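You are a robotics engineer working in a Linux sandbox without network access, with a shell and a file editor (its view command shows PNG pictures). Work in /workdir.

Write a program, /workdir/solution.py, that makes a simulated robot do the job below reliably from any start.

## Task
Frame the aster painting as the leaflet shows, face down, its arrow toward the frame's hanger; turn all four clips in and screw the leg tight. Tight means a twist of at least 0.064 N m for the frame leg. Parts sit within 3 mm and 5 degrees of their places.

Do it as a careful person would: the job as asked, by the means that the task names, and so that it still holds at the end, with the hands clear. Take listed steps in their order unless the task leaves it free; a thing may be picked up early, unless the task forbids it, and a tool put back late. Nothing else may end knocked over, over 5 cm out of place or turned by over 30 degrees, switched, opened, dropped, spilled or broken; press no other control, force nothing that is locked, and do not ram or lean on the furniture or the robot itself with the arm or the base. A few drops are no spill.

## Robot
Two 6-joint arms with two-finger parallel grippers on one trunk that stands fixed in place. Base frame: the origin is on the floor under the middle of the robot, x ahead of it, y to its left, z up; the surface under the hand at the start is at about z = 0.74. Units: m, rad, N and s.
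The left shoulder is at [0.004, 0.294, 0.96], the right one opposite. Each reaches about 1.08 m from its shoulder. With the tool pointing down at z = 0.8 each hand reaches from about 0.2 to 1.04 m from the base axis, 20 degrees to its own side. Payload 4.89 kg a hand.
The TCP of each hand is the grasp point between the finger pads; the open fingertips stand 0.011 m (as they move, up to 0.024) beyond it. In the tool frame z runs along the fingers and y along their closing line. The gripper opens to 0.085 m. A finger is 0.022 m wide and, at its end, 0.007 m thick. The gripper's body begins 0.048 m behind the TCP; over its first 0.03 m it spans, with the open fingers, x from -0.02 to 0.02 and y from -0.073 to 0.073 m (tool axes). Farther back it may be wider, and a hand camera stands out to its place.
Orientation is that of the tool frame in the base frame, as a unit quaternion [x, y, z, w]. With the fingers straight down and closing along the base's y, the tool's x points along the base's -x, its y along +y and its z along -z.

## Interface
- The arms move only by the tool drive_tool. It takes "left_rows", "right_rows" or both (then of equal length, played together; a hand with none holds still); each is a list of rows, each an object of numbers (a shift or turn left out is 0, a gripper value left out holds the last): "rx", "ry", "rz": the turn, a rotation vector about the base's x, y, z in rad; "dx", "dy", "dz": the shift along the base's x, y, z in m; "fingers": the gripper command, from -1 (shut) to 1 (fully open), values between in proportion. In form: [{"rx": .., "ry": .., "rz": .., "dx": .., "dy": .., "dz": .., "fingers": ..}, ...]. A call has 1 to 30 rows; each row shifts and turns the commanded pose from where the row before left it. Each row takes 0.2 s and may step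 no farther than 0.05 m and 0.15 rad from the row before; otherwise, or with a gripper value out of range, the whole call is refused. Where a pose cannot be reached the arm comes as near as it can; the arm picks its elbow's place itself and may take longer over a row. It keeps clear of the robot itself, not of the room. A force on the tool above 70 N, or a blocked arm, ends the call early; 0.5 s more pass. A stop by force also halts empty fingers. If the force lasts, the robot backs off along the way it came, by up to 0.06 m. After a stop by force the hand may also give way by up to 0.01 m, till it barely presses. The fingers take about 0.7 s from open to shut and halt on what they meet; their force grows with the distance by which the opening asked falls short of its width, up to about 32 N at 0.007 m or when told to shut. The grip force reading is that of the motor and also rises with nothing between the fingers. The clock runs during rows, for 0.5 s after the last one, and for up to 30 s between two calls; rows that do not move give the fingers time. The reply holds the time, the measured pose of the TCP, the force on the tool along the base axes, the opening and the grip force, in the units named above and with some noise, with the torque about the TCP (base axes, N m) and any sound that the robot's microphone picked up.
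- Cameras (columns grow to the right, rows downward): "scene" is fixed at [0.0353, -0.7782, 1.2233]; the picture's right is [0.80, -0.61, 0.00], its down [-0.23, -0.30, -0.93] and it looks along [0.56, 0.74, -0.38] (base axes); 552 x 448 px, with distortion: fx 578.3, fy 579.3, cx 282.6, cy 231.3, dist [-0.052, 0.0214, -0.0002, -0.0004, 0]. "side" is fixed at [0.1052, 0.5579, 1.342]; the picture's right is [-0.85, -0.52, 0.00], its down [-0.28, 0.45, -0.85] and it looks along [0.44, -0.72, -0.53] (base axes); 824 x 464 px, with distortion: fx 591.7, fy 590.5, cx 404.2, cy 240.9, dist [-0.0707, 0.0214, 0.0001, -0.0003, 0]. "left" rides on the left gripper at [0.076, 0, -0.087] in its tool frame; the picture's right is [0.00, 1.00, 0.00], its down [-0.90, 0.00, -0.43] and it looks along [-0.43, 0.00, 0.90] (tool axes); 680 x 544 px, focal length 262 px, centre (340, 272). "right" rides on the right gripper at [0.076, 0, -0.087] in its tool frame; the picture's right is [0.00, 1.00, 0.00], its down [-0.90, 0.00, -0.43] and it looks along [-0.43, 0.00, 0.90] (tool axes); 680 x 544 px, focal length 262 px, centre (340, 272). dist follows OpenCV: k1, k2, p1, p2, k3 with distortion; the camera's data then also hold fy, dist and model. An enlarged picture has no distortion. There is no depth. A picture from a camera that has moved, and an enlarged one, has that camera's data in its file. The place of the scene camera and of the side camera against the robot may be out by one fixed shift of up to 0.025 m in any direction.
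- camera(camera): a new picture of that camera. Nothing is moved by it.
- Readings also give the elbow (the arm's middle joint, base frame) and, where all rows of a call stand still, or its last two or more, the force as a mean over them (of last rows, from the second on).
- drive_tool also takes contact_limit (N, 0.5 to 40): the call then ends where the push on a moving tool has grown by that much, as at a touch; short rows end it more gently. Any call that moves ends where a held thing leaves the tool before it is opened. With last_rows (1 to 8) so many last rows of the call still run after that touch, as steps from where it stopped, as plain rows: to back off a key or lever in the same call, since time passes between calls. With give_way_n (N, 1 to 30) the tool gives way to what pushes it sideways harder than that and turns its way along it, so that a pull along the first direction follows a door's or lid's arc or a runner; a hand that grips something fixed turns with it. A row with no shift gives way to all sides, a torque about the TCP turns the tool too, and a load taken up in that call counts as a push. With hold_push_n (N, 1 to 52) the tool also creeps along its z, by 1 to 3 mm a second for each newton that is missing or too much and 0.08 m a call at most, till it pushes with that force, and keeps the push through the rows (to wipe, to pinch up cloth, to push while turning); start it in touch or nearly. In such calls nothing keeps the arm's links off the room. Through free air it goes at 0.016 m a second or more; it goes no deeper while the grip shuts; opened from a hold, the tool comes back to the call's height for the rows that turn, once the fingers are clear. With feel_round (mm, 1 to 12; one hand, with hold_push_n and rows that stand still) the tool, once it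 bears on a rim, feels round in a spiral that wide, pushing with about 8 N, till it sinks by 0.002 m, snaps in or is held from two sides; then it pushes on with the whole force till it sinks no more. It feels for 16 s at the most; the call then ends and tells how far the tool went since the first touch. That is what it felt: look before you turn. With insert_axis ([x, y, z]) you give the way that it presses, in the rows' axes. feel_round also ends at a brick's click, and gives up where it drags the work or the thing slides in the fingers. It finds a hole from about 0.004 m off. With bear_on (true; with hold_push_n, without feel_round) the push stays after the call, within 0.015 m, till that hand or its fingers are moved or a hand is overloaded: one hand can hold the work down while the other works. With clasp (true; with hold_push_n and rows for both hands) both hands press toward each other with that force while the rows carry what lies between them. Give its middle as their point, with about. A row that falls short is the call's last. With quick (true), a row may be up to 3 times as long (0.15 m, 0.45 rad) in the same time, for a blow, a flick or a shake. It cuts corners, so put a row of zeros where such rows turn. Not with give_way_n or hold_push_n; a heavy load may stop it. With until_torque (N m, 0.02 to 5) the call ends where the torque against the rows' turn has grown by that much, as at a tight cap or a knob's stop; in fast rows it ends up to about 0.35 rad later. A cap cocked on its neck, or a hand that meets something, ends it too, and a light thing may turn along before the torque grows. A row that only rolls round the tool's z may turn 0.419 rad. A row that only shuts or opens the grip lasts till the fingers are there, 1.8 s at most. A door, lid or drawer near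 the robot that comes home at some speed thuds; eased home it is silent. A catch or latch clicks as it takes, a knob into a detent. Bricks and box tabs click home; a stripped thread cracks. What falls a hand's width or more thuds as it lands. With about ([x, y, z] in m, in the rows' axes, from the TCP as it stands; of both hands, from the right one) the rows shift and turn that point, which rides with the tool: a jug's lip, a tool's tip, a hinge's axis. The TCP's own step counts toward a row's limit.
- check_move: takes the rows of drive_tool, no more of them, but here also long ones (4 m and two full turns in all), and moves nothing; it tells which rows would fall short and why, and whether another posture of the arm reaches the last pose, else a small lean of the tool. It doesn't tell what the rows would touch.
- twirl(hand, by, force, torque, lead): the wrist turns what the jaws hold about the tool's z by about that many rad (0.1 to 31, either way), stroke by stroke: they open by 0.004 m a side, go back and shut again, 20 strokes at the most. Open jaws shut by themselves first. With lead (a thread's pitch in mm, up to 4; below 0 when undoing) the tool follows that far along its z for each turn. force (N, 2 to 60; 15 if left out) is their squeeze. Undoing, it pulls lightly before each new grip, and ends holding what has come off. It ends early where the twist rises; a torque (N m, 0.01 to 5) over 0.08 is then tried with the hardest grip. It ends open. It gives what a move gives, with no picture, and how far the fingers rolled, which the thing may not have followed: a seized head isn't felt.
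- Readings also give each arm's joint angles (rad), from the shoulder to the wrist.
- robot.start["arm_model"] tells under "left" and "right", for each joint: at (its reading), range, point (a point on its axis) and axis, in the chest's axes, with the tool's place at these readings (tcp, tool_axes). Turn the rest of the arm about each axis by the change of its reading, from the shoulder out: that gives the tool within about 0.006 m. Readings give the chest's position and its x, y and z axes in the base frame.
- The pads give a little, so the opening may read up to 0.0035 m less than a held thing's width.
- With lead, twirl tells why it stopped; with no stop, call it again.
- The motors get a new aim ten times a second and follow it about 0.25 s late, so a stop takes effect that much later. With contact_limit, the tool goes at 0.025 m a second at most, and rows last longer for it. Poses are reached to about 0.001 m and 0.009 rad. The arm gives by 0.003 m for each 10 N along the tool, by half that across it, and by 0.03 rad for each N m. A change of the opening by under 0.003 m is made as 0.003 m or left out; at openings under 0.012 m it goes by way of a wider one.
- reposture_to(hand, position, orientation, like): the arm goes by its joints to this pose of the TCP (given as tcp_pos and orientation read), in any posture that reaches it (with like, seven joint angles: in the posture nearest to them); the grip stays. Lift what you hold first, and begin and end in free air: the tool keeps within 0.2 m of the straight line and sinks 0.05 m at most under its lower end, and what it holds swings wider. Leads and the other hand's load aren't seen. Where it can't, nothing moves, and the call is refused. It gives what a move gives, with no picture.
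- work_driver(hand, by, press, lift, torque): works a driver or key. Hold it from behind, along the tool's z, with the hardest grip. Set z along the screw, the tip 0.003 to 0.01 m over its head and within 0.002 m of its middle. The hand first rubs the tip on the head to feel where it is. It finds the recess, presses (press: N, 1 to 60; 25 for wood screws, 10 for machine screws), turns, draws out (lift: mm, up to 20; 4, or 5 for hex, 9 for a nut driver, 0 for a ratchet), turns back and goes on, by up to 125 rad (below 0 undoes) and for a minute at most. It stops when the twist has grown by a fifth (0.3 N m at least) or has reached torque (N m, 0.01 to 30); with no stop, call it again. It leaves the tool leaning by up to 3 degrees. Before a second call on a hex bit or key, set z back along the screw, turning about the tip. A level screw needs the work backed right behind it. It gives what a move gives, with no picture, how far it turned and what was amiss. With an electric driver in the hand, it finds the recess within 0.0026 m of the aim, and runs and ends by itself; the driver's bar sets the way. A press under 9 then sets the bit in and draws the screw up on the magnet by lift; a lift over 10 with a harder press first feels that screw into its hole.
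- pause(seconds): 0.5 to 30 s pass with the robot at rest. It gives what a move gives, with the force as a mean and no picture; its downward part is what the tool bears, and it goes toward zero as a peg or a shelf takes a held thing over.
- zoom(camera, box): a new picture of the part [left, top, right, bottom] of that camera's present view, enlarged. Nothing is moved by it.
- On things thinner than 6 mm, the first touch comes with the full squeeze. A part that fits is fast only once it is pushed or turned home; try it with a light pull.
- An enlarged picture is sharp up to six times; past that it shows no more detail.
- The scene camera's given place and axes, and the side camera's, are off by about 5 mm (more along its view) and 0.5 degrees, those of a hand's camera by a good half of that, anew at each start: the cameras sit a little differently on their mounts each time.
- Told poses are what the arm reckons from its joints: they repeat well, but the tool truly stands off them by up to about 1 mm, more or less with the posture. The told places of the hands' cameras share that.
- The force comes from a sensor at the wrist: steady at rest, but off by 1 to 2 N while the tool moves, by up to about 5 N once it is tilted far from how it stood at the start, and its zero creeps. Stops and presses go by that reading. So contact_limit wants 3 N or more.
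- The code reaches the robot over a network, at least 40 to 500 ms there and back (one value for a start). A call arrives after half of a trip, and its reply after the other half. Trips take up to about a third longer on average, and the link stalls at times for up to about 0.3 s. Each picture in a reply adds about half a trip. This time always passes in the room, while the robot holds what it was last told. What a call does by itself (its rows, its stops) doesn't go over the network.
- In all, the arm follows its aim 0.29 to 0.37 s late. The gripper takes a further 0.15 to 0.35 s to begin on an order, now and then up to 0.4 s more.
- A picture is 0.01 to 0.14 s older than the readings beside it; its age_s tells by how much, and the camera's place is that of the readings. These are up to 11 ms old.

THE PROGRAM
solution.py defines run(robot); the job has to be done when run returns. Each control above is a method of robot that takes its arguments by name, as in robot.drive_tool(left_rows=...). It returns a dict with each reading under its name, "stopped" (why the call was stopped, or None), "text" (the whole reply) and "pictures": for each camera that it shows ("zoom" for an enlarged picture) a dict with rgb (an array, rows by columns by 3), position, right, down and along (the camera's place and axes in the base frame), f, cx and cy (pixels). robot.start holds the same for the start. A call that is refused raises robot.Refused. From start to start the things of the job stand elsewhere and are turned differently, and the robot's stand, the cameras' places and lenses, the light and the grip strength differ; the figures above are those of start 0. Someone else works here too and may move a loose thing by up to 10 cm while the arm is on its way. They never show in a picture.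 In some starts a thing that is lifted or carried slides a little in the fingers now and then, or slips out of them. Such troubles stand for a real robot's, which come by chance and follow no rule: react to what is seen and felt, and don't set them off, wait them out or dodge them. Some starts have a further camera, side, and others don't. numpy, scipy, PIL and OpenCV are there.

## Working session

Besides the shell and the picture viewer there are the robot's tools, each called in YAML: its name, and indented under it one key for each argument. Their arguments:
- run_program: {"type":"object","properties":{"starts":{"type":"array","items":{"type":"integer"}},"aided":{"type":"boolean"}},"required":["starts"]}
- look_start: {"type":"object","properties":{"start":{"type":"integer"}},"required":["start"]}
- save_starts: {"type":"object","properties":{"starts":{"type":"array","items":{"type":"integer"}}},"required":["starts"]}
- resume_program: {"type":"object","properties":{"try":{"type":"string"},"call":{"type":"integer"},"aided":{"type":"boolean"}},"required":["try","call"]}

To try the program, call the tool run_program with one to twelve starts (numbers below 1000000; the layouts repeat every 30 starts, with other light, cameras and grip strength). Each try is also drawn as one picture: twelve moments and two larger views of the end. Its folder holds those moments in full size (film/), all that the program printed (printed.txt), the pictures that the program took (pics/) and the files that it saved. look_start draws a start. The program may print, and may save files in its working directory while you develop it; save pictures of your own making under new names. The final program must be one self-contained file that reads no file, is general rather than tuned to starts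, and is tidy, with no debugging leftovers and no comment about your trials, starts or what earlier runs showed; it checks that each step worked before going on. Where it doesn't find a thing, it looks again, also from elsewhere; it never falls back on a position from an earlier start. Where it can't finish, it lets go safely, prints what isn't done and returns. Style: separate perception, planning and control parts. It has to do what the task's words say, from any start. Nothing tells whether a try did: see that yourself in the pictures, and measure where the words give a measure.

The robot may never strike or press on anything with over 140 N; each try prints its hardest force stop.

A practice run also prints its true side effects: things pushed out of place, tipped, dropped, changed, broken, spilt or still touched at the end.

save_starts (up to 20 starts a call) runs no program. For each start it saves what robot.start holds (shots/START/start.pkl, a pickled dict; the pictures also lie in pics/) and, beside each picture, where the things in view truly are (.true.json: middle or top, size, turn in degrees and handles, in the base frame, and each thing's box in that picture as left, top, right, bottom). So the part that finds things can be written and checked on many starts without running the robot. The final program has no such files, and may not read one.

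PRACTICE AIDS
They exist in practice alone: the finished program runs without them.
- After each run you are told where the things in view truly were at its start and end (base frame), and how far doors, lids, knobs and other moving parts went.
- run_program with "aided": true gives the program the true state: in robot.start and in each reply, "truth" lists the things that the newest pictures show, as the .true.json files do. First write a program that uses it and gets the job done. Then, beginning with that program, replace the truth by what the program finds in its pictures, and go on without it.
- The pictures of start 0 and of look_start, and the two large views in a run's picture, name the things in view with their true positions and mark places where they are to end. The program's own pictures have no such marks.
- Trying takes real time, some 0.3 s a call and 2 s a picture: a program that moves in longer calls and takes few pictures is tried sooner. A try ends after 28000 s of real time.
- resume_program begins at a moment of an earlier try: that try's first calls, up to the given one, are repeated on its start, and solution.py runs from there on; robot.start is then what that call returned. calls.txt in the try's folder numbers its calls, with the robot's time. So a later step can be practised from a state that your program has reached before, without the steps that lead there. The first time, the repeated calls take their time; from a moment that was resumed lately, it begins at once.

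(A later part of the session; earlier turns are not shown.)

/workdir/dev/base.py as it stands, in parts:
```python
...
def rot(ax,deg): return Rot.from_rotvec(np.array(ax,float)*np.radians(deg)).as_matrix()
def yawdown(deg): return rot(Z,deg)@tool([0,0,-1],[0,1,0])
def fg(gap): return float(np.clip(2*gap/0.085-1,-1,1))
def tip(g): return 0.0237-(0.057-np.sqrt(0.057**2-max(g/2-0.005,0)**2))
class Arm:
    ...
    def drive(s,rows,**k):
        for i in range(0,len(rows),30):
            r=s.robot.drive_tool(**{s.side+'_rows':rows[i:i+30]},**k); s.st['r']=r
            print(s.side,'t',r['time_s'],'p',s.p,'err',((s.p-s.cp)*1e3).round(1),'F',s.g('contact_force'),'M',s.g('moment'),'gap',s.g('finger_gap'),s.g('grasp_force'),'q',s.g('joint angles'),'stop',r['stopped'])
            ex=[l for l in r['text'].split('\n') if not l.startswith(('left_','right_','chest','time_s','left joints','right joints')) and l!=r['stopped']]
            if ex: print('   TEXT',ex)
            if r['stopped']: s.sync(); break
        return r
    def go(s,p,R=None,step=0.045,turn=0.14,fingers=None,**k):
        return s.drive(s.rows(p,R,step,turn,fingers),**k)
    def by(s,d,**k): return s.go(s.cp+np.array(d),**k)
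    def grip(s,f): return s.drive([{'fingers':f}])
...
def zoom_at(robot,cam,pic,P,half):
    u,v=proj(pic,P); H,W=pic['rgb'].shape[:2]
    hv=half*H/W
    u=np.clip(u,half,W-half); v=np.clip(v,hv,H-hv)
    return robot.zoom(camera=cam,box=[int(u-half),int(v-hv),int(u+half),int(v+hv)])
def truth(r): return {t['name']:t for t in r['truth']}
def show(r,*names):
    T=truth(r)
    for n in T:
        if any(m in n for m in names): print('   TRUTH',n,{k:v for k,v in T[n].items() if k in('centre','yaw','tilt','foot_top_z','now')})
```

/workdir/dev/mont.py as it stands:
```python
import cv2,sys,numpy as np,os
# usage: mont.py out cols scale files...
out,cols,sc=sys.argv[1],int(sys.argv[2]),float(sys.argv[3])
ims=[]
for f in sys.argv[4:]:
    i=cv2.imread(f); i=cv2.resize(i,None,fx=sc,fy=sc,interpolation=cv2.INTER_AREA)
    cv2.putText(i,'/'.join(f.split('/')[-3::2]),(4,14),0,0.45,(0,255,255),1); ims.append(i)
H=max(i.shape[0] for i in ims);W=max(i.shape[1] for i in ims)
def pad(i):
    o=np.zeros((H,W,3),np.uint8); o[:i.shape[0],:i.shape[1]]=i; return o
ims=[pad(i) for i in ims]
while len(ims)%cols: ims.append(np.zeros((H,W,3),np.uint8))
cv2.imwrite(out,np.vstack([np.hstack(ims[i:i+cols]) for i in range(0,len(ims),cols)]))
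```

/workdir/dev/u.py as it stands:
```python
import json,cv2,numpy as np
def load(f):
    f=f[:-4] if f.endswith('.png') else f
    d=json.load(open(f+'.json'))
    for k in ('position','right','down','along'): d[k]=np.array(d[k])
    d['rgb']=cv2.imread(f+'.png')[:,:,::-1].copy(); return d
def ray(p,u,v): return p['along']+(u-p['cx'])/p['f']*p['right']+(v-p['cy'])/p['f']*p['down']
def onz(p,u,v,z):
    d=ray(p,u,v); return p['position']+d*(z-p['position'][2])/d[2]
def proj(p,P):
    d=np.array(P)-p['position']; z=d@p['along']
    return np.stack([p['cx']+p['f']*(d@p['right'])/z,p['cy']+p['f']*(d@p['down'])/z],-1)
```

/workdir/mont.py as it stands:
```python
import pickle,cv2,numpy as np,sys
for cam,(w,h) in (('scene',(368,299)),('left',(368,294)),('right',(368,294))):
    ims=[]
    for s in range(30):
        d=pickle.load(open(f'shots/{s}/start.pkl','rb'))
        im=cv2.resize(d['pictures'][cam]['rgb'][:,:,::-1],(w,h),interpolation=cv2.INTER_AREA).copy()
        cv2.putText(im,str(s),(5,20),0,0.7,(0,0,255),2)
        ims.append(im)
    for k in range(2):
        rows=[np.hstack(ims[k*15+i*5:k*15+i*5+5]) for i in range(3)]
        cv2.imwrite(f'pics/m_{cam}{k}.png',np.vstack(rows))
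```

run_program:
  starts: [1]
  aided: true

```text
start 1: the program ran to its end; ended at 153 s after 112 calls; force stops 0; side effects: none; picture: runs/007_start1/film.png
truly, at the start (base frame, m): acrylic pane middle [0.345, -0.275, 0.799], turned -90.0 degrees; window mount middle [0.48, 0.205, 0.799], turned -90.0 degrees; aster painting middle [0.48, -0.275, 0.799], turned -90.0 degrees; frame backboard middle [0.341, 0.205, 0.799], turned -90.0 degrees; frame leg middle [0.31, -0.105, 0.788], turned -90.0 degrees; picture frame leaflet middle [0.709, 0.033, 0.873], turned -90.0 degrees; left turn clip middle [0.452, 0.048, 0.767], turned to 0.0 degrees (shut 0.0, open 90.0); far turn clip middle [0.508, -0.003, 0.767], turned to 0.0 degrees (shut 0.0, open 90.0); picture frame middle [0.45, -0.035, 0.757], turned -90.0 degrees; picture frame drawing board middle [0.42, -0.035, 0.75], turned -90.0 degrees; right turn clip middle [0.448, -0.118, 0.767], turned to 0.0 degrees (shut 0.0, open 90.0); near turn clip middle [0.392, -0.083, 0.767], turned to 0.0 degrees (shut 0.0, open 90.0)
truly, at the end (base frame, m): acrylic pane middle [0.448, -0.027, 0.755], turned -90.0 degrees; window mount middle [0.449, -0.027, 0.757], turned -90.0 degrees; aster painting middle [0.449, -0.027, 0.759], turned -90.0 degrees; frame backboard middle [0.448, -0.028, 0.764], turned -90.0 degrees; frame leg middle [0.31, -0.105, 0.788], turned -90.0 degrees; left turn clip middle [0.451, 0.055, 0.767], turned to 0.0 degrees (shut 0.0, open 90.0); right turn clip middle [0.445, -0.11, 0.767], turned to 0.0 degrees (shut 0.0, open 90.0); near turn clip middle [0.39, -0.076, 0.767], turned to 0.0 degrees (shut 0.0, open 90.0); far turn clip middle [0.506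, 0.004, 0.767], turned to 0.0 degrees (shut 0.0, open 90.0); picture frame middle [0.448, -0.027, 0.757], turned -90.0 degrees; picture frame drawing board middle [0.42, -0.035, 0.75], turned -90.0 degrees; picture frame leaflet middle [0.709, 0.033, 0.873], turned -90.0 degrees
truly, parts that move: left turn clip turns from 0 (shut) to 90 (open) degrees: 0 at the start, 0 to 0 on the way, 0 at the end; far turn clip turns from 0 (shut) to 90 (open) degrees: 0 at the start, 0 to 0 on the way, 0 at the end; right turn clip turns from 0 (shut) to 90 (open) degrees: 0 at the start, 0 to 0 on the way, 0 at the end; near turn clip turns from 0 (shut) to 90 (open) degrees: 0 at the start, 0 to 0 on the way, 0 at the end
oot_top_z': [0.762, 0.865]}
   TRUTH picture frame {'centre': [0.451, -0.028, 0.757], 'yaw': -90.0, 'tilt': 0, 'foot_top_z': [0.748, 0.765]}
   TRUTH picture frame drawing board {'centre': [0.42, -0.035, 0.75], 'yaw': -90.0, 'tilt': 0, 'foot_top_z': [0.74, 0.76]}
   TRUTH picture frame leaflet {'centre': [0.709, 0.033, 0.873], 'yaw': -90.0, 'tilt': 0, 'foot_top_z': [0.74, 1.005]}
left t 136.7 p [ 0.4587 -0.0284  0.862 ] err [ 1.1 -1.4  1. ] F [-0.5, 0.4, 1.1] M [-0.03, -0.19, 0.05] gap 0.0029 37.4 q [0.517, 0.606, 0.0, 1.478, 1.621, 1.325, 2.028] stop None
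   TRUTH frame backboard {'centre': [0.424, -0.027, 0.809], 'yaw': -90.0, 'tilt': 60, 'foot_top_z': [0.762, 0.855]}
left t 138.4 p [ 0.4588 -0.0282  0.862 ] err [ 1.2 -1.2  1. ] F [-0.2, 0.3, 1.5] M [-0.02, -0.16, 0.04] gap 0.0199 0.0 q [0.517, 0.607, 0.0, 1.478, 1.621, 1.325, 2.028] stop None
left t 141.6 p [ 0.4994 -0.0281  0.797 ] err [ 2.7 -1.1  1.2] F [3.1, 0.4, 2.8] M [-0.04, -0.04, 0.05] gap 0.0208 3.5 q [0.487, 0.75, 0.0, 1.412, 1.691, 1.337, 2.0] stop None
left t 143.0 p [ 0.4974 -0.0282  0.7968] err [ 2.7 -1.2  1. ] F [3.5, 1.0, 1.9] M [-0.1, -0.04, 0.06] gap 0.0208 2.9 q [0.489, 0.749, 0.0, 1.417, 1.695, 1.337, 2.002] stop None
   TRUTH frame backboard {'centre': [0.447, -0.028, 0.772], 'yaw': -90.0, 'tilt': 10, 'foot_top_z': [0.759, 0.786]}
left t 145.8 p [ 0.5118 -0.0282  0.7964] err [ 1.1 -1.2  0.6] F [0.1, 0.8, 0.3] M [-0.09, -0.01, 0.04] gap 0.0199 0.0 q [0.48, 0.771, 0.0, 1.374, 1.672, 1.34, 1.993] stop None
left t 147.2 p [ 0.5117 -0.0279  0.8957] err [ 1.  -0.9 -0.1] F [0.4, 0.8, 0.9] M [-0.08, -0.02, 0.05] gap 0.0199 0.0 q [0.48, 0.661, 0.0, 1.286, 1.477, 1.34, 1.995] stop None
left t 150.4 p [ 0.4521 -0.0279  0.8999] err [ 1.1 -0.9 -0.1] F [0.2, 1.0, 0.0] M [-0.15, 0.02, 0.01] gap 0.0199 0.0 q [0.625, 0.367, 0.0, 1.784, 2.15, 1.573, 0.627] stop None
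   TRUTH frame backboard {'centre': [0.448, -0.028, 0.764], 'yaw': -90.0, 'tilt': 0, 'foot_top_z': [0.76, 0.769]}
   TRUTH picture frame {'centre': [0.448, -0.027, 0.757], 'yaw': -90.0, 'tilt': 0, 'foot_top_z': [0.748, 0.765]}
   TRUTH picture frame drawing board {'centre': [0.42, -0.035, 0.75], 'yaw': -90.0, 'tilt': 0, 'foot_top_z': [0.74, 0.76]}
   TRUTH picture frame leaflet {'centre': [0.709, 0.033, 0.873], 'yaw': -90.0, 'tilt': 0, 'foot_top_z': [0.74, 1.005]}
left t 152.8 p [0.4518 0.2216 1.0006] err [ 0.8 -1.4  0.6] F [-0.1, 0.4, 0.2] M [-0.02, -0.01, 0.01] gap 0.0199 0.0 q [0.157, -0.115, 0.0, 2.051, 1.937, 1.569, 0.159] stop None
```

```bash
cd /workdir; grep -v -e leaflet -e drawing runs/007_start1/printed.txt | sed -e 's/ M \[[^]]*\]//' -e 's/ q \[[^]]*\]//' | cut -c1-170 | grep -e TRUTH -e === -e 'stop st' -e 'F \[[-]*[2-9]' ; P=runs/007_start1/pics; python3 dev/mont.py pics/a.png 3 0.85 $(ls $P/*zoom.png | sed -n '1p;3p;4p;6p;10p;12p;18p;22p;24p')
```

```text
===== acrylic pane
   TRUTH acrylic pane {'centre': [0.45, -0.035, 0.807], 'yaw': -90.0, 'tilt': 90, 'foot_top_z': [0.756, 0.858]}
   TRUTH acrylic pane {'centre': [0.45, -0.033, 0.807], 'yaw': -90.0, 'tilt': 90, 'foot_top_z': [0.756, 0.859]}
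   TRUTH picture frame {'centre': [0.45, -0.034, 0.757], 'yaw': -90.0, 'tilt': 0, 'foot_top_z': [0.748, 0.765]}
   TRUTH acrylic pane {'centre': [0.475, -0.033, 0.801], 'yaw': -90.0, 'tilt': 60, 'foot_top_z': [0.756, 0.846]}
   TRUTH acrylic pane {'centre': [0.453, -0.033, 0.769], 'yaw': -90.0, 'tilt': 17, 'foot_top_z': [0.754, 0.785]}
   TRUTH acrylic pane {'centre': [0.451, -0.033, 0.755], 'yaw': -90.0, 'tilt': 0, 'foot_top_z': [0.754, 0.756]}
   TRUTH picture frame {'centre': [0.45, -0.033, 0.757], 'yaw': -90.0, 'tilt': 0, 'foot_top_z': [0.748, 0.765]}
===== window mount
   TRUTH window mount {'centre': [0.45, -0.033, 0.809], 'yaw': -90.0, 'tilt': 90, 'foot_top_z': [0.758, 0.86]}
   TRUTH window mount {'centre': [0.449, -0.03, 0.809], 'yaw': -90.0, 'tilt': 90, 'foot_top_z': [0.758, 0.86]}
   TRUTH picture frame {'centre': [0.45, -0.031, 0.757], 'yaw': -90.0, 'tilt': 0, 'foot_top_z': [0.748, 0.765]}
   TRUTH window mount {'centre': [0.475, -0.03, 0.802], 'yaw': -90.0, 'tilt': 60, 'foot_top_z': [0.757, 0.847]}
   TRUTH window mount {'centre': [0.453, -0.03, 0.77], 'yaw': -90.0, 'tilt': 15, 'foot_top_z': [0.756, 0.785]}
   TRUTH window mount {'centre': [0.451, -0.03, 0.757], 'yaw': -90.0, 'tilt': 0, 'foot_top_z': [0.756, 0.758]}
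   TRUTH picture frame {'centre': [0.45, -0.031, 0.757], 'yaw': -90.0, 'tilt': 0, 'foot_top_z': [0.748, 0.765]}
===== aster painting
   TRUTH aster painting {'centre': [0.45, -0.031, 0.811], 'yaw': -90.0, 'tilt': 90, 'foot_top_z': [0.76, 0.863]}
   TRUTH aster painting {'centre': [0.451, -0.029, 0.812], 'yaw': -90.0, 'tilt': 90, 'foot_top_z': [0.76, 0.863]}
   TRUTH picture frame {'centre': [0.45, -0.03, 0.757], 'yaw': -90.0, 'tilt': 0, 'foot_top_z': [0.748, 0.765]}
   TRUTH aster painting {'centre': [0.475, -0.029, 0.805], 'yaw': -90.0, 'tilt': 60, 'foot_top_z': [0.76, 0.85]}
   TRUTH aster painting {'centre': [0.453, -0.029, 0.771], 'yaw': -90.0, 'tilt': 15, 'foot_top_z': [0.758, 0.785]}
   TRUTH aster painting {'centre': [0.451, -0.029, 0.759], 'yaw': -90.0, 'tilt': 0, 'foot_top_z': [0.758, 0.76]}
   TRUTH picture frame {'centre': [0.451, -0.029, 0.757], 'yaw': -90.0, 'tilt': 0, 'foot_top_z': [0.748, 0.765]}
===== frame backboard
   TRUTH frame backboard {'centre': [0.449, -0.029, 0.814], 'yaw': -90.0, 'tilt': 90, 'foot_top_z': [0.763, 0.865]}
   TRUTH frame backboard {'centre': [0.449, -0.027, 0.814], 'yaw': -90.0, 'tilt': 90, 'foot_top_z': [0.762, 0.865]}
   TRUTH picture frame {'centre': [0.451, -0.028, 0.757], 'yaw': -90.0, 'tilt': 0, 'foot_top_z': [0.748, 0.765]}
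   TRUTH frame backboard {'centre': [0.424, -0.027, 0.809], 'yaw': -90.0, 'tilt': 60, 'foot_top_z': [0.762, 0.855]}
left t 141.6 p [ 0.4994 -0.0281  0.797 ] err [ 2.7 -1.1  1.2] F [3.1, 0.4, 2.8] gap 0.0208 3.5 stop None
left t 143.0 p [ 0.4974 -0.0282  0.7968] err [ 2.7 -1.2  1. ] F [3.5, 1.0, 1.9] gap 0.0208 2.9 stop None
   TRUTH frame backboard {'centre': [0.447, -0.028, 0.772], 'yaw': -90.0, 'tilt': 10, 'foot_top_z': [0.759, 0.786]}
   TRUTH frame backboard {'centre': [0.448, -0.028, 0.764], 'yaw': -90.0, 'tilt': 0, 'foot_top_z': [0.76, 0.769]}
   TRUTH picture frame {'centre': [0.448, -0.027, 0.757], 'yaw': -90.0, 'tilt': 0, 'foot_top_z': [0.748, 0.765]}
```

View /workdir/pics/a.png

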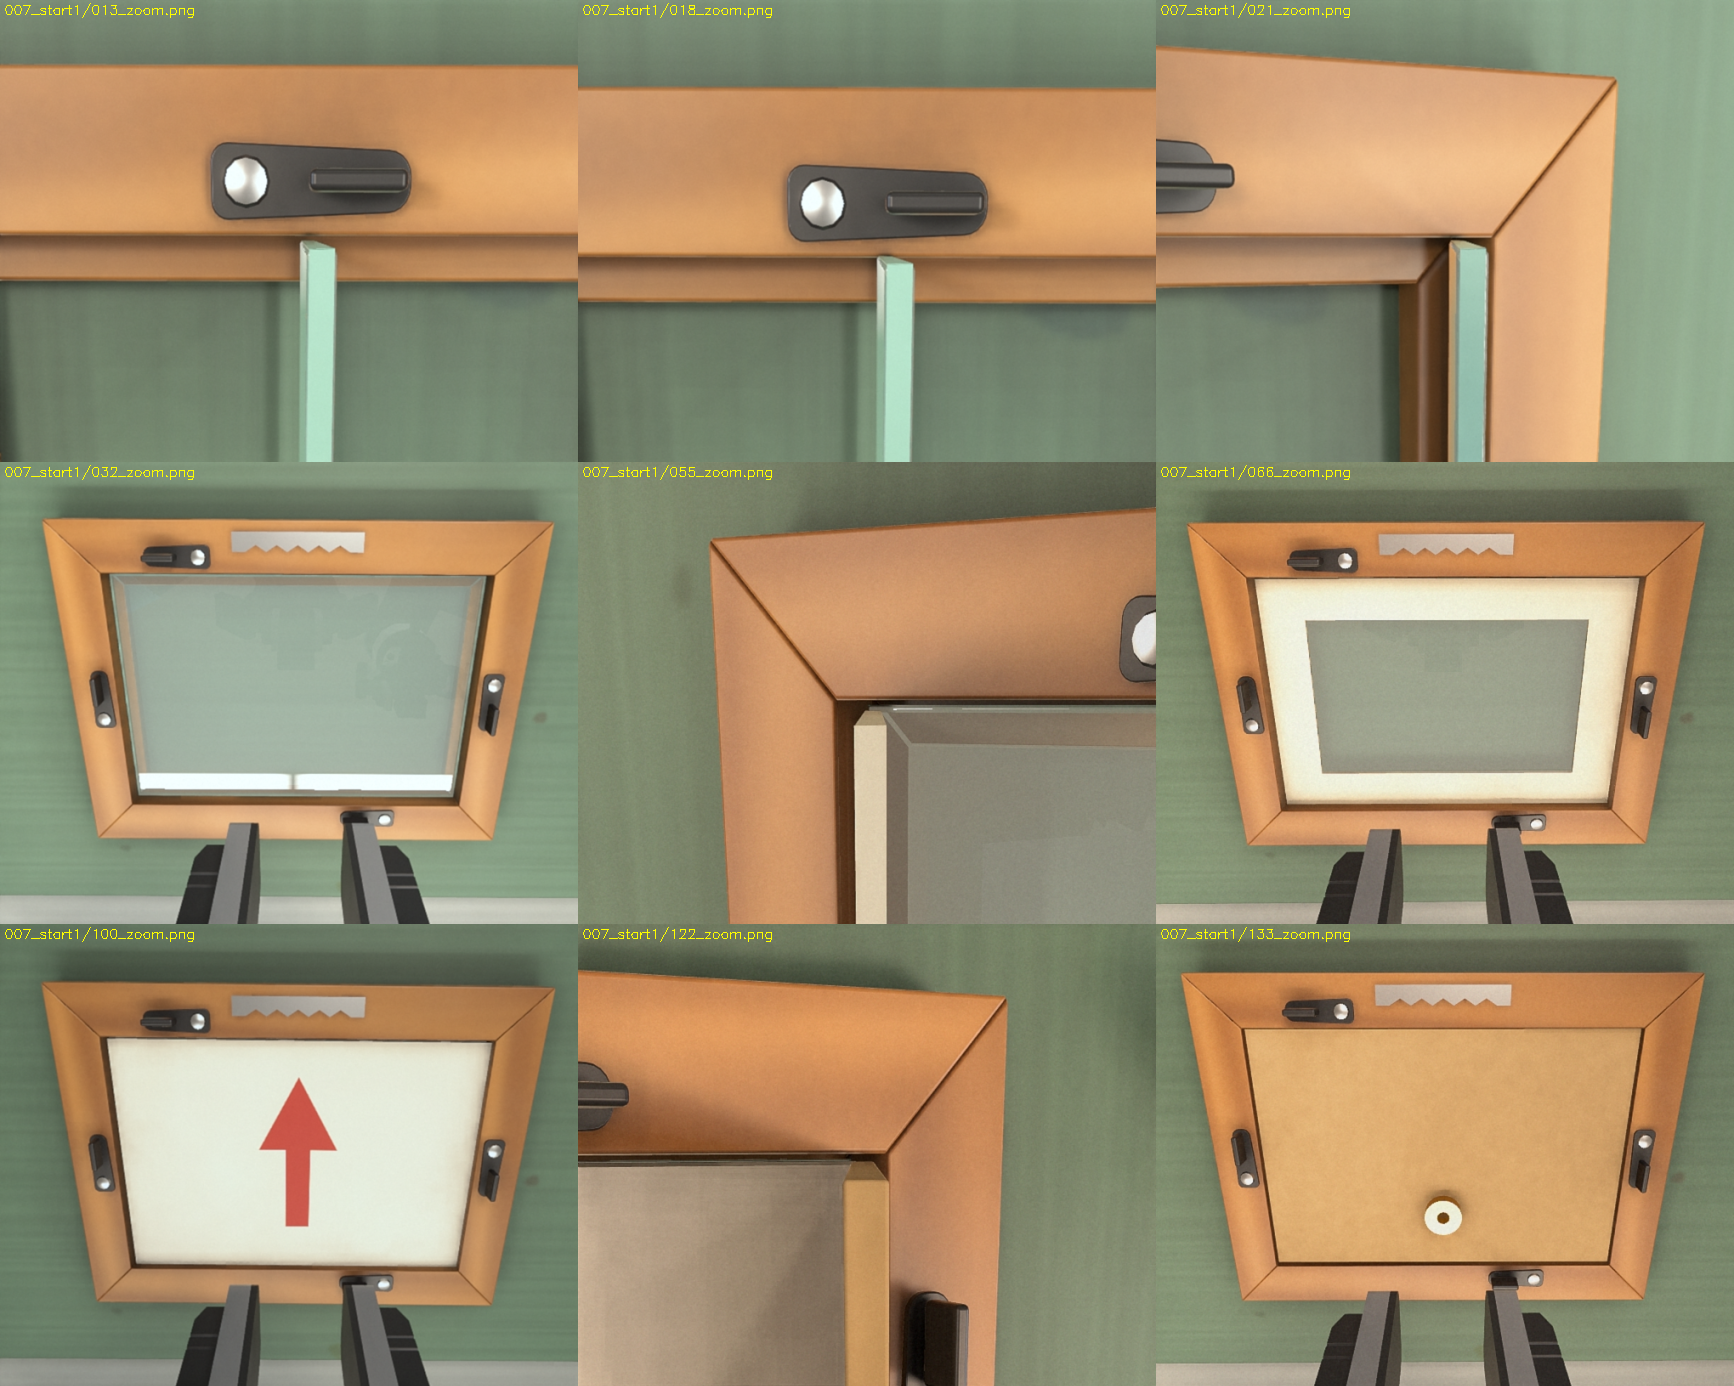

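```bash
cd /workdir; tail -3 runs/007_start1/calls.txt; cat > dev/e4.py <<'E'
def run(robot):
    r0=robot.pause(seconds=0.5)
    st={'r':r0}; L,R=Arm(robot,'left',st),Arm(robot,'right',st)
    r=robot.camera(camera='scene'); sc=r['pictures']['scene']
    T=truth(r)
    F=np.array(T['picture frame']['centre']); F[2]=0
    def snap(*name,P=None,half=90):
        r=zoom_at(robot,'scene',sc,F+[0,0,0.8] if P is None else P,half); show(r,*name); return r
    A=R
    for nm,piv,dr,turn,yaw0 in (('near',(-.058,-.038),(0,-1),90,-90),('right',(.008,-.083),(-1,0),-90,0),('far',(.058,.042),(0,-1),-90,90),('left',(-.008,.083),(1,0),-90,0)):
        P=F+[*piv,0]; dr=np.array([*dr,0.])
        c=P+dr*0.014+[0,0,0.7685+tip(0)]
        Rg=yawdown(yaw0)
        A.go(c+[0,0,0.04],Rg,fingers=fg(0.016))
        A.go(c,step=0.02,contact_limit=4)
        A.grip(-1)
        rows=[]
        for a in np.linspace(0,turn,13)[1:]:
            rows+=A.rows(P+rot(Z,a)@(c-P),rot(Z,a)@Rg)
        for k in range(0,12,3): A.drive(rows[k:k+3])
        A.grip(fg(0.016))
        A.by([0,0,0.04])
        r=snap('clip','picture frame')
        F=np.array(truth(r)['picture frame']['centre']); F[2]=0
    leg=np.array(T['frame leg']['centre'])
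    A.go(A.cp+[0,0,0.1],yawdown(0),fingers=fg(0.04))
    A.go([leg[0],leg[1],0.92])
    A.go([leg[0],leg[1],0.822+tip(0.015)-0.025],step=0.02)
    A.grip(-1)
    pic=robot.camera(camera='right')['pictures']['right']
    A.by([0,0,0.05],step=0.01)
    r=robot.camera(camera='right'); show(r,'leg'); pic=r['pictures']['right']
    zoom_at(robot,'right',pic,leg+[0,0,0.03],57)
    snap('leg',P=leg+[0,0,0.03],half=46)
E
cat dev/base.py dev/e4.py > solution.py
```

```text
110 150.5 s camera
111 150.7 s zoom
112 152.8 s drive_tool
```

resume_program:
  try: "007_start1"
  call: 112
  aided: true

```text
start 1: the program ran to its end; ended at 225 s after 51 calls; force stops 0; side effects: frame leg is still touched; picture: runs/008_start1/film.png
truly, at the start (base frame, m): acrylic pane middle [0.345, -0.275, 0.799], turned -90.0 degrees; window mount middle [0.48, 0.205, 0.799], turned -90.0 degrees; aster painting middle [0.48, -0.275, 0.799], turned -90.0 degrees; frame backboard middle [0.341, 0.205, 0.799], turned -90.0 degrees; frame leg middle [0.31, -0.105, 0.788], turned -90.0 degrees; picture frame leaflet middle [0.709, 0.033, 0.873], turned -90.0 degrees; left turn clip middle [0.452, 0.048, 0.767], turned to 0.0 degrees (shut 0.0, open 90.0); far turn clip middle [0.508, -0.003, 0.767], turned to 0.0 degrees (shut 0.0, open 90.0); picture frame middle [0.45, -0.035, 0.757], turned -90.0 degrees; picture frame drawing board middle [0.42, -0.035, 0.75], turned -90.0 degrees; right turn clip middle [0.448, -0.118, 0.767], turned to 0.0 degrees (shut 0.0, open 90.0); near turn clip middle [0.392, -0.083, 0.767], turned to 0.0 degrees (shut 0.0, open 90.0)
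truly, at the end (base frame, m): acrylic pane middle [0.45, -0.029, 0.755], turned -91.0 degrees; window mount middle [0.45, -0.029, 0.757], turned -90.0 degrees; aster painting middle [0.45, -0.029, 0.759], turned -90.0 degrees; frame backboard middle [0.449, -0.03, 0.764], turned -90.0 degrees; frame leg middle [0.31, -0.105, 0.838], turned -90.0 degrees; near turn clip middle [0.402, -0.066, 0.767], turned to 90.1 degrees (shut 0.0, open 90.0); right turn clip middle [0.457, -0.101, 0.767], turned to 89.9 degrees (shut 0.0, open 90.0); picture frame drawing board middle [0.42, -0.035, 0.75], turned -90.0 degrees; picture frame middle [0.449, -0.029, 0.757], turned -90.0 degrees; left turn clip middle [0.442, 0.044, 0.767], turned to 89.6 degrees (shut 0.0, open 90.0); far turn clip middle [0.497, 0.013, 0.767], turned to 89.6 degrees (shut 0.0, open 90.0); picture frame leaflet middle [0.709, 0.033, 0.873], turned -90.0 degrees
truly, parts that move: left turn clip turns from 0 (shut) to 90 (open) degrees: 0 at the start, 0 to 89.6 on the way, 89.6 at the end; far turn clip turns from 0 (shut) to 90 (open) degrees: 0 at the start, 0 to 89.6 on the way, 89.6 at the end; right turn clip turns from 0 (shut) to 90 (open) degrees: 0 at the start, 0 to 90 on the way, 89.9 at the end; near turn clip turns from 0 (shut) to 90 (open) degrees: 0 at the start, 0 to 90.1 on the way, 90.1 at the end
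-0.01] gap 0.0024 37.7 q [0.646, 0.555, 0.0, 1.833, 2.389, 1.569, 1.428] stop None
right t 210.1 p [0.4471 0.0411 0.7933] err [6.1 1.1 1.1] F [-0.3, 0.2, 0.9] M [0.04, 0.05, 0.01] gap 0.0024 37.3 q [0.648, 0.546, 0.0, 1.847, 2.389, 1.567, 1.822] stop None
right t 211.4 p [0.4419 0.0401 0.7932] err [0.9 0.1 1. ] F [1.0, 0.5, 0.0] M [-0.01, 0.03, -0.04] gap 0.0024 37.1 q [0.651, 0.539, 0.0, 1.862, 2.4, 1.567, 2.224] stop None
right t 212.8 p [0.4419 0.0401 0.7932] err [0.9 0.1 1. ] F [0.4, 0.2, -0.1] M [-0.02, 0.03, -0.03] gap 0.0161 0.0 q [0.651, 0.539, 0.0, 1.862, 2.4, 1.567, 2.224] stop None
right t 213.8 p [0.4419 0.0399 0.8328] err [ 0.9 -0.1  0.6] F [0.5, 0.1, 0.3] M [-0.01, 0.05, -0.03] gap 0.0161 0.1 q [0.651, 0.471, 0.0, 1.84, 2.311, 1.567, 2.224] stop None
   TRUTH left turn clip {'centre': [0.442, 0.044, 0.767], 'now': 89.6}
   TRUTH far turn clip {'centre': [0.497, 0.013, 0.767], 'now': 89.6}
   TRUTH picture frame {'centre': [0.449, -0.029, 0.757], 'yaw': -90.0, 'tilt': 0, 'foot_top_z': [0.748, 0.765]}
   TRUTH picture frame drawing board {'centre': [0.42, -0.035, 0.75], 'yaw': -90.0, 'tilt': 0, 'foot_top_z': [0.74, 0.76]}
   TRUTH near turn clip {'centre': [0.402, -0.066, 0.767], 'now': 90.1}
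   TRUTH right turn clip {'centre': [0.457, -0.101, 0.767], 'now': 89.9}
   TRUTH picture frame leaflet {'centre': [0.709, 0.033, 0.873], 'yaw': -90.0, 'tilt': 0, 'foot_top_z': [0.74, 1.005]}
right t 217.2 p [0.4417 0.0401 0.9321] err [ 0.7  0.1 -0.1] F [0.1, 0.3, -0.3] M [-0.05, -0.01, -0.02] gap 0.04 0.1 q [0.651, 0.332, 0.0, 1.74, 2.072, 1.567, 0.653] stop None
right t 219.0 p [ 0.3105 -0.1048  0.9207] err [0.5 0.2 0.7] F [0.2, 0.6, 0.0] M [-0.12, 0.04, 0.01] gap 0.04 0.0 q [0.557, -0.108, 0.0, 2.276, 2.171, 1.566, 0.559] stop None
right t 220.8 p [ 0.3107 -0.1049  0.8209] err [0.7 0.1 0.3] F [-0.1, 0.0, 0.6] M [0.01, -0.02, 0.01] gap 0.04 0.0 q [0.557, 0.12, 0.0, 2.4, 2.52, 1.567, 0.56] stop None
right t 222.4 p [ 0.3107 -0.1049  0.8209] err [0.7 0.1 0.3] F [0.1, -0.2, 0.6] M [0.02, -0.01, 0.02] gap 0.0149 42.6 q [0.557, 0.12, 0.0, 2.4, 2.522, 1.567, 0.56] stop None
right t 224.6 p [ 0.3105 -0.105   0.8711] err [0.5 0.  0.5] F [0.1, 0.1, -0.1] M [-0.05, 0.0, -0.03] gap 0.0149 42.6 q [0.557, -0.007, 0.0, 2.346, 2.339, 1.567, 0.56] stop None
   TRUTH frame leg {'centre': [0.31, -0.105, 0.838], 'yaw': -90.0, 'tilt': 0, 'foot_top_z': [0.805, 0.872]}
   TRUTH frame leg {'centre': [0.31, -0.105, 0.838], 'yaw': -90.0, 'tilt': 0, 'foot_top_z': [0.805, 0.872]}
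```

```bash
cd /workdir; grep -v -e leaflet -e drawing runs/008_start1/printed.txt | sed -e 's/ q \[[^]]*\]//' | cut -c1-170 | head -30;  P=runs/008_start1/pics; python3 dev/mont.py pics/a.png 2 1 $(ls $P/*zoom.png | tail -3) $(ls $P/*right.png | tail -1)
```

```text
right t 157.2 p [ 0.3901 -0.0791  0.8331] err [ 0.1 -0.1  0.9] F [0.1, 0.3, 0.1] M [-0.05, 0.02, -0.01] gap 0.0161 0.0 stop None
right t 159.6 p [ 0.3905 -0.0791  0.7932] err [ 0.5 -0.1  1. ] F [0.7, 0.0, 0.1] M [-0.05, 0.06, -0.02] gap 0.0161 0.0 stop None
right t 161.2 p [ 0.3903 -0.0793  0.7931] err [ 0.3 -0.3  0.9] F [0.0, -0.9, 0.5] M [0.05, 0.14, 0.0] gap 0.0024 37.1 stop None
right t 162.6 p [ 0.3956 -0.0784  0.7931] err [ -8.4 -13.4   0.9] F [-1.6, 1.2, 0.2] M [-0.11, -0.01, -0.01] gap 0.0024 36.8 stop None
right t 164.0 p [ 0.4    -0.0753  0.793 ] err [ -4.  -10.3   0.8] F [0.8, -0.1, 0.3] M [-0.01, 0.02, -0.03] gap 0.0024 37.0 stop None
right t 165.4 p [ 0.4034 -0.0707  0.793 ] err [-0.6 -5.7  0.8] F [-1.0, -1.7, 0.5] M [-0.02, 0.06, 0.03] gap 0.0024 37.0 stop None
right t 166.8 p [ 0.4043 -0.0654  0.7929] err [ 0.3 -0.4  0.7] F [-0.4, 1.0, 0.1] M [0.0, 0.01, -0.01] gap 0.0024 37.5 stop None
right t 168.6 p [ 0.4044 -0.0655  0.7929] err [ 0.4 -0.5  0.7] F [0.2, 0.1, -0.1] M [-0.04, 0.01, 0.01] gap 0.0161 0.1 stop None
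right t 169.6 p [ 0.4041 -0.0656  0.832 ] err [ 0.1 -0.6 -0.2] F [0.6, 0.4, 0.2] M [-0.06, 0.09, -0.04] gap 0.0161 0.0 stop None
   TRUTH near turn clip {'centre': [0.401, -0.066, 0.767], 'now': 90.1}
   TRUTH right turn clip {'centre': [0.446, -0.111, 0.767], 'now': 0.0}
   TRUTH picture frame {'centre': [0.448, -0.028, 0.757], 'yaw': -90.0, 'tilt': 0, 'foot_top_z': [0.748, 0.765]}
   TRUTH far turn clip {'centre': [0.506, 0.004, 0.767], 'now': 0.0}
   TRUTH left turn clip {'centre': [0.451, 0.055, 0.767], 'now': 0.0}
right t 171.0 p [ 0.4421 -0.112   0.8333] err [ 0.1 -1.   1.1] F [0.6, 0.3, -0.3] M [-0.08, 0.11, -0.03] gap 0.0161 0.0 stop None
right t 173.3 p [ 0.4423 -0.1118  0.7933] err [ 0.3 -0.8  1.1] F [0.5, 0.4, 0.7] M [-0.05, 0.06, -0.01] gap 0.0161 0.1 stop None
right t 174.9 p [ 0.4423 -0.1116  0.7933] err [ 0.3 -0.6  1.1] F [0.7, 1.6, 0.5] M [-0.02, -0.01, -0.01] gap 0.0024 37.2 stop None
right t 176.3 p [ 0.4435 -0.1062  0.7931] err [-12.5  -9.2   0.9] F [1.5, -0.8, 0.3] M [-0.12, -0.02, -0.02] gap 0.0024 37.0 stop None
right t 177.7 p [ 0.4465 -0.1017  0.7932] err [-9.5 -4.7  1. ] F [0.6, -2.2, 0.2] M [-0.02, 0.04, -0.02] gap 0.0024 36.6 stop None
right t 179.1 p [ 0.451  -0.0987  0.7931] err [-5.  -1.7  0.9] F [0.8, -1.1, 0.2] M [0.0, 0.08, 0.0] gap 0.0024 37.4 stop None
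right t 180.6 p [ 0.4559 -0.0976  0.7932] err [-0.1 -0.6  1. ] F [0.6, -1.5, 0.1] M [-0.06, 0.0, -0.01] gap 0.0024 37.1 stop None
right t 182.0 p [ 0.4558 -0.0976  0.7932] err [-0.2 -0.6  1. ] F [0.0, -0.1, 0.1] M [-0.03, 0.01, -0.01] gap 0.0161 0.0 stop None
right t 183.0 p [ 0.4559 -0.0977  0.8328] err [-0.1 -0.7  0.6] F [0.1, 0.3, -0.1] M [-0.07, 0.0, -0.02] gap 0.0161 0.1 stop None
   TRUTH right turn clip {'centre': [0.456, -0.101, 0.767], 'now': 89.9}
   TRUTH near turn clip {'centre': [0.401, -0.067, 0.767], 'now': 90.1}
   TRUTH picture frame {'centre': [0.448, -0.029, 0.757], 'yaw': -90.0, 'tilt': 0, 'foot_top_z': [0.748, 0.765]}
   TRUTH far turn clip {'centre': [0.506, 0.003, 0.767], 'now': 0.0}
   TRUTH left turn clip {'centre': [0.451, 0.054, 0.767], 'now': 0.0}
right t 188.6 p [ 0.5063 -0.0009  0.8326] err [0.3 0.1 0.4] F [0.4, -0.4, 0.2] M [0.03, 0.04, 0.0] gap 0.0161 0.0 stop None
right t 191.0 p [ 0.5063 -0.001   0.7929] err [ 0.3 -0.   0.7] F [0.4, 0.3, 0.6] M [-0.05, 0.05, -0.01] gap 0.0161 0.0 stop None
```

View /workdir/pics/a.png

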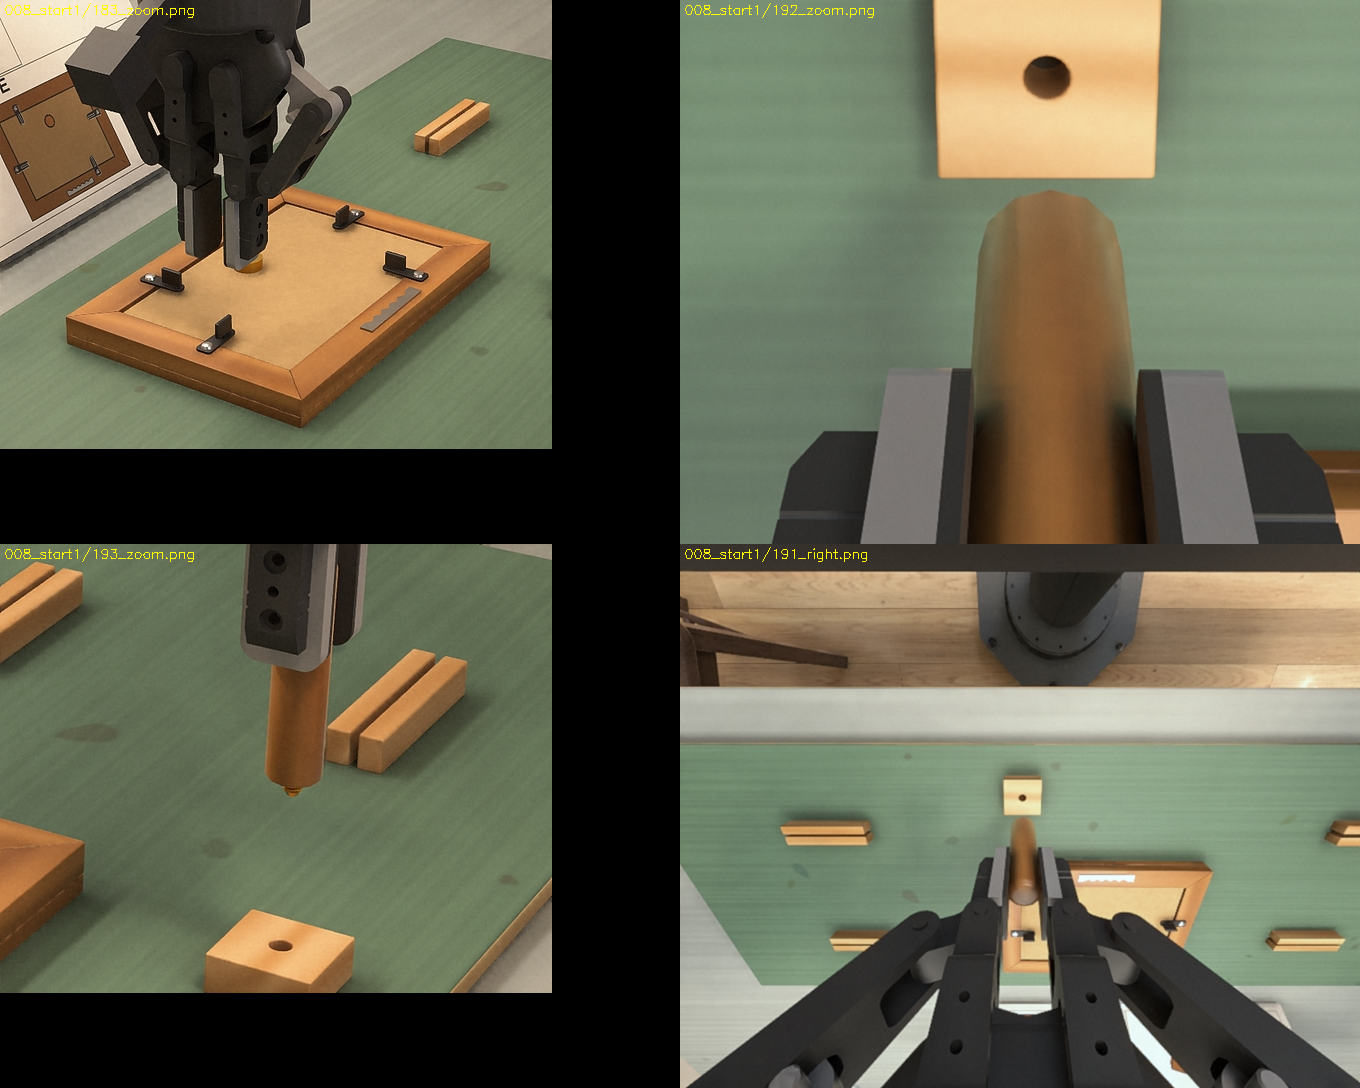

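```bash
cd /workdir/dev; python3 -c "
from u import *
np.set_printoptions(precision=1,suppress=True)
P='../runs/007_start1/pics/'
p=load(P+'133_zoom'); s=1/0.85
def q(u,v,z): return onz(p,(u-1156)*s,(v-924)*s,z)*1e3
c=[q(1245,1029,.763),q(1641,1029,.763),q(1279,1262,.763),q(1607,1262,.763)]
print(c,np.mean(c,0)); print(q(1443,1218,.769),q(1424,1218,.769),q(1462,1218,.769),q(1437,1218,.769),q(1449,1218,.769))
print([q(1182,974,.764),q(1704,974,.764),q(1243,1299,.764),q(1644,1299,.764)])
"; tail -5 ../runs/008_start1/calls.txt
cat > e5.py <<'E'
def run(robot):
    r0=robot.pause(seconds=0.5)
    st={'r':r0}; L,R=Arm(robot,'left',st),Arm(robot,'right',st)
    r=robot.camera(camera='scene'); sc=r['pictures']['scene']
    T=truth(r)
    F=np.array(T['picture frame']['centre']); F[2]=0
    def snap(*name,P=None,half=90):
        r=zoom_at(robot,'scene',sc,F+[0,0,0.8] if P is None else P,half); show(r,*name); return r
    A=R
    B=np.array(T['frame backboard']['centre']); H=B+[0.028,0,0]; H[2]=0.769
    reach=0.8209-0.755
    A.go(H+[0,0,reach+0.03])
    A.go(H+[0,0,reach+0.004])
    snap('leg','backb',P=H+[0,0,0.01],half=46)
    pic=robot.camera(camera='right')['pictures']['right']
    zoom_at(robot,'right',pic,H,57)
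    A.go(H+[0,0,reach-0.006],contact_limit=3,step=0.002)
    snap('leg','backb',P=H+[0,0,0.01],half=46)
    r=A.drive([{}]*5,hold_push_n=6,feel_round=3)
    snap('leg','backb',P=H+[0,0,0.01],half=46)
    for k in range(3):
        r=robot.twirl(hand='right',by=6.28,force=15,lead=0.8,torque=0.08); st['r']=r; print(r['text'])
        snap('leg','backb','picture frame',P=H+[0,0,0.01],half=46)
E
cat base.py e5.py > ../solution.py
```

```text
[array([ 398.3, -105.2,  763. ]), array([398.1,  49.2, 763. ]), array([ 502.5, -105.4,  763. ]), array([502.4,  49.7, 763. ])] [450.3 -28.  763. ]
[476.7 -28.  769. ] [476.7 -36.4 769. ] [476.7 -19.6 769. ] [476.7 -30.6 769. ] [476.7 -25.3 769. ]
[array([ 378.8, -125.3,  764. ]), array([378.5,  69.3, 764. ]), array([ 522.6, -125.3,  764. ]), array([522.5,  70.1, 764. ])]
159 222.5 s camera
160 224.6 s drive_tool
161 224.7 s camera
162 224.8 s zoom
163 225.0 s zoom
```

resume_program:
  try: "008_start1"
  call: 163
  aided: true

```text
start 1: the program ran to its end; ended at 341 s after 17 calls; force stops 0; side effects: none; picture: runs/009_start1/film.png
truly, at the start (base frame, m): acrylic pane middle [0.345, -0.275, 0.799], turned -90.0 degrees; window mount middle [0.48, 0.205, 0.799], turned -90.0 degrees; aster painting middle [0.48, -0.275, 0.799], turned -90.0 degrees; frame backboard middle [0.341, 0.205, 0.799], turned -90.0 degrees; frame leg middle [0.31, -0.105, 0.788], turned -90.0 degrees; picture frame leaflet middle [0.709, 0.033, 0.873], turned -90.0 degrees; left turn clip middle [0.452, 0.048, 0.767], turned to 0.0 degrees (shut 0.0, open 90.0); far turn clip middle [0.508, -0.003, 0.767], turned to 0.0 degrees (shut 0.0, open 90.0); picture frame middle [0.45, -0.035, 0.757], turned -90.0 degrees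; picture frame drawing board middle [0.42, -0.035, 0.75], turned -90.0 degrees; right turn clip middle [0.448, -0.118, 0.767], turned to 0.0 degrees (shut 0.0, open 90.0); near turn clip middle [0.392, -0.083, 0.767], turned to 0.0 degrees (shut 0.0, open 90.0)
truly, at the end (base frame, m): aster painting middle [0.449, -0.029, 0.759], turned -91.0 degrees; frame backboard middle [0.45, -0.03, 0.764], turned -90.0 degrees; frame leg middle [0.476, -0.03, 0.797], turned -81.0 degrees; far turn clip middle [0.498, 0.012, 0.767], turned to 89.6 degrees (shut 0.0, open 90.0); picture frame middle [0.45, -0.029, 0.757], turned -91.0 degrees; right turn clip middle [0.457, -0.102, 0.767], turned to 89.9 degrees (shut 0.0, open 90.0); left turn clip middle [0.442, 0.043, 0.767], turned to 89.6 degrees (shut 0.0, open 90.0); picture frame drawing board middle [0.42, -0.035, 0.75], turned -90.0 degrees; near turn clip middle [0.402, -0.067, 0.767], turned to 90.1 degrees (shut 0.0, open 90.0); picture frame leaflet middle [0.709, 0.033, 0.873], turned -90.0 degrees
truly, parts that move: left turn clip turns from 0 (shut) to 90 (open) degrees: 0 at the start, 0 to 89.6 on the way, 89.6 at the end; far turn clip turns from 0 (shut) to 90 (open) degrees: 0 at the start, 0 to 89.6 on the way, 89.6 at the end; right turn clip turns from 0 (shut) to 90 (open) degrees: 0 at the start, 0 to 90 on the way, 89.9 at the end; near turn clip turns from 0 (shut) to 90 (open) degrees: 0 at the start, 0 to 90.1 on the way, 90.1 at the end
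 0.8321]
right_orientation: [-0.003, 1.0, 0.002, -0.013]
right_contact_force: [0.2, 0.0, 0.0]
right_mean force: [0.39, 0.1, 0.09]
right_moment: [0.01, 0.02, -0.01]
right_finger_gap: 0.0223
right_grasp_force: 0.0
right_joint angles: [0.508, 0.426, 0.0, 1.906, 2.313, 1.553, 0.501]
right_elbow: [0.2101, -0.329, 1.347]
chest position: [-0.0001, 0.0, 0.96]
chest axes: [[1.0, 0.0, 0.0], [0.0, 1.0, 0.0], [0.0, 0.0, 1.0]]
fingers rolled: 6.283
strokes: 4
   TRUTH frame backboard {'centre': [0.45, -0.03, 0.764], 'yaw': -91.0, 'tilt': 0, 'foot_top_z': [0.76, 0.769]}
   TRUTH frame leg {'centre': [0.476, -0.03, 0.798], 'yaw': -88.0, 'tilt': 0, 'foot_top_z': [0.765, 0.832]}
   TRUTH picture frame {'centre': [0.45, -0.029, 0.757], 'yaw': -91.0, 'tilt': 0, 'foot_top_z': [0.748, 0.765]}
   TRUTH picture frame drawing board {'centre': [0.42, -0.035, 0.75], 'yaw': -90.0, 'tilt': 0, 'foot_top_z': [0.74, 0.76]}
   TRUTH picture frame leaflet {'centre': [0.709, 0.033, 0.873], 'yaw': -90.0, 'tilt': 0, 'foot_top_z': [0.74, 1.005]}
time_s: 340.6
left_tcp_pos: [0.4521, 0.2222, 1.0005]
left_orientation: [-0.001, 1.0, 0.001, 0.0]
left_contact_force: [-0.1, 0.8, 0.2]
left_mean force: [0.07, 0.98, 0.35]
left_moment: [-0.12, -0.02, 0.01]
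left_finger_gap: 0.0199
left_grasp_force: 0.0
left_joint angles: [0.159, -0.112, 0.0, 2.049, 1.936, 1.573, 0.161]
left_elbow: [0.0121, 0.4211, 1.3821]
right_tcp_pos: [0.4771, -0.0296, 0.8326]
right_orientation: [-0.038, 0.999, 0.002, -0.013]
right_contact_force: [0.3, 0.1, 0.0]
right_mean force: [0.35, 0.19, 0.05]
right_moment: [-0.05, 0.02, 0.01]
right_finger_gap: 0.0223
right_grasp_force: 0.0
right_joint angles: [0.51, 0.426, 0.0, 1.906, 2.311, 1.555, 0.435]
right_elbow: [0.21, -0.3279, 1.3469]
chest position: [-0.0001, 0.0, 0.96]
chest axes: [[1.0, 0.0, 0.0], [0.0, 1.0, 0.0], [0.0, 0.0, 1.0]]
fingers rolled: 5.515
strokes: 5
stopped: the twist at the wrist rose to the torque asked for
   TRUTH frame backboard {'centre': [0.45, -0.03, 0.764], 'yaw': -90.0, 'tilt': 0, 'foot_top_z': [0.76, 0.769]}
   TRUTH frame leg {'centre': [0.476, -0.03, 0.797], 'yaw': -81.0, 'tilt': 0, 'foot_top_z': [0.764, 0.831]}
   TRUTH picture frame {'centre': [0.45, -0.029, 0.757], 'yaw': -91.0, 'tilt': 0, 'foot_top_z': [0.748, 0.765]}
   TRUTH picture frame drawing board {'centre': [0.42, -0.035, 0.75], 'yaw': -90.0, 'tilt': 0, 'foot_top_z': [0.74, 0.76]}
   TRUTH picture frame leaflet {'centre': [0.709, 0.033, 0.873], 'yaw': -90.0, 'tilt': 0, 'foot_top_z': [0.74, 1.005]}
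```

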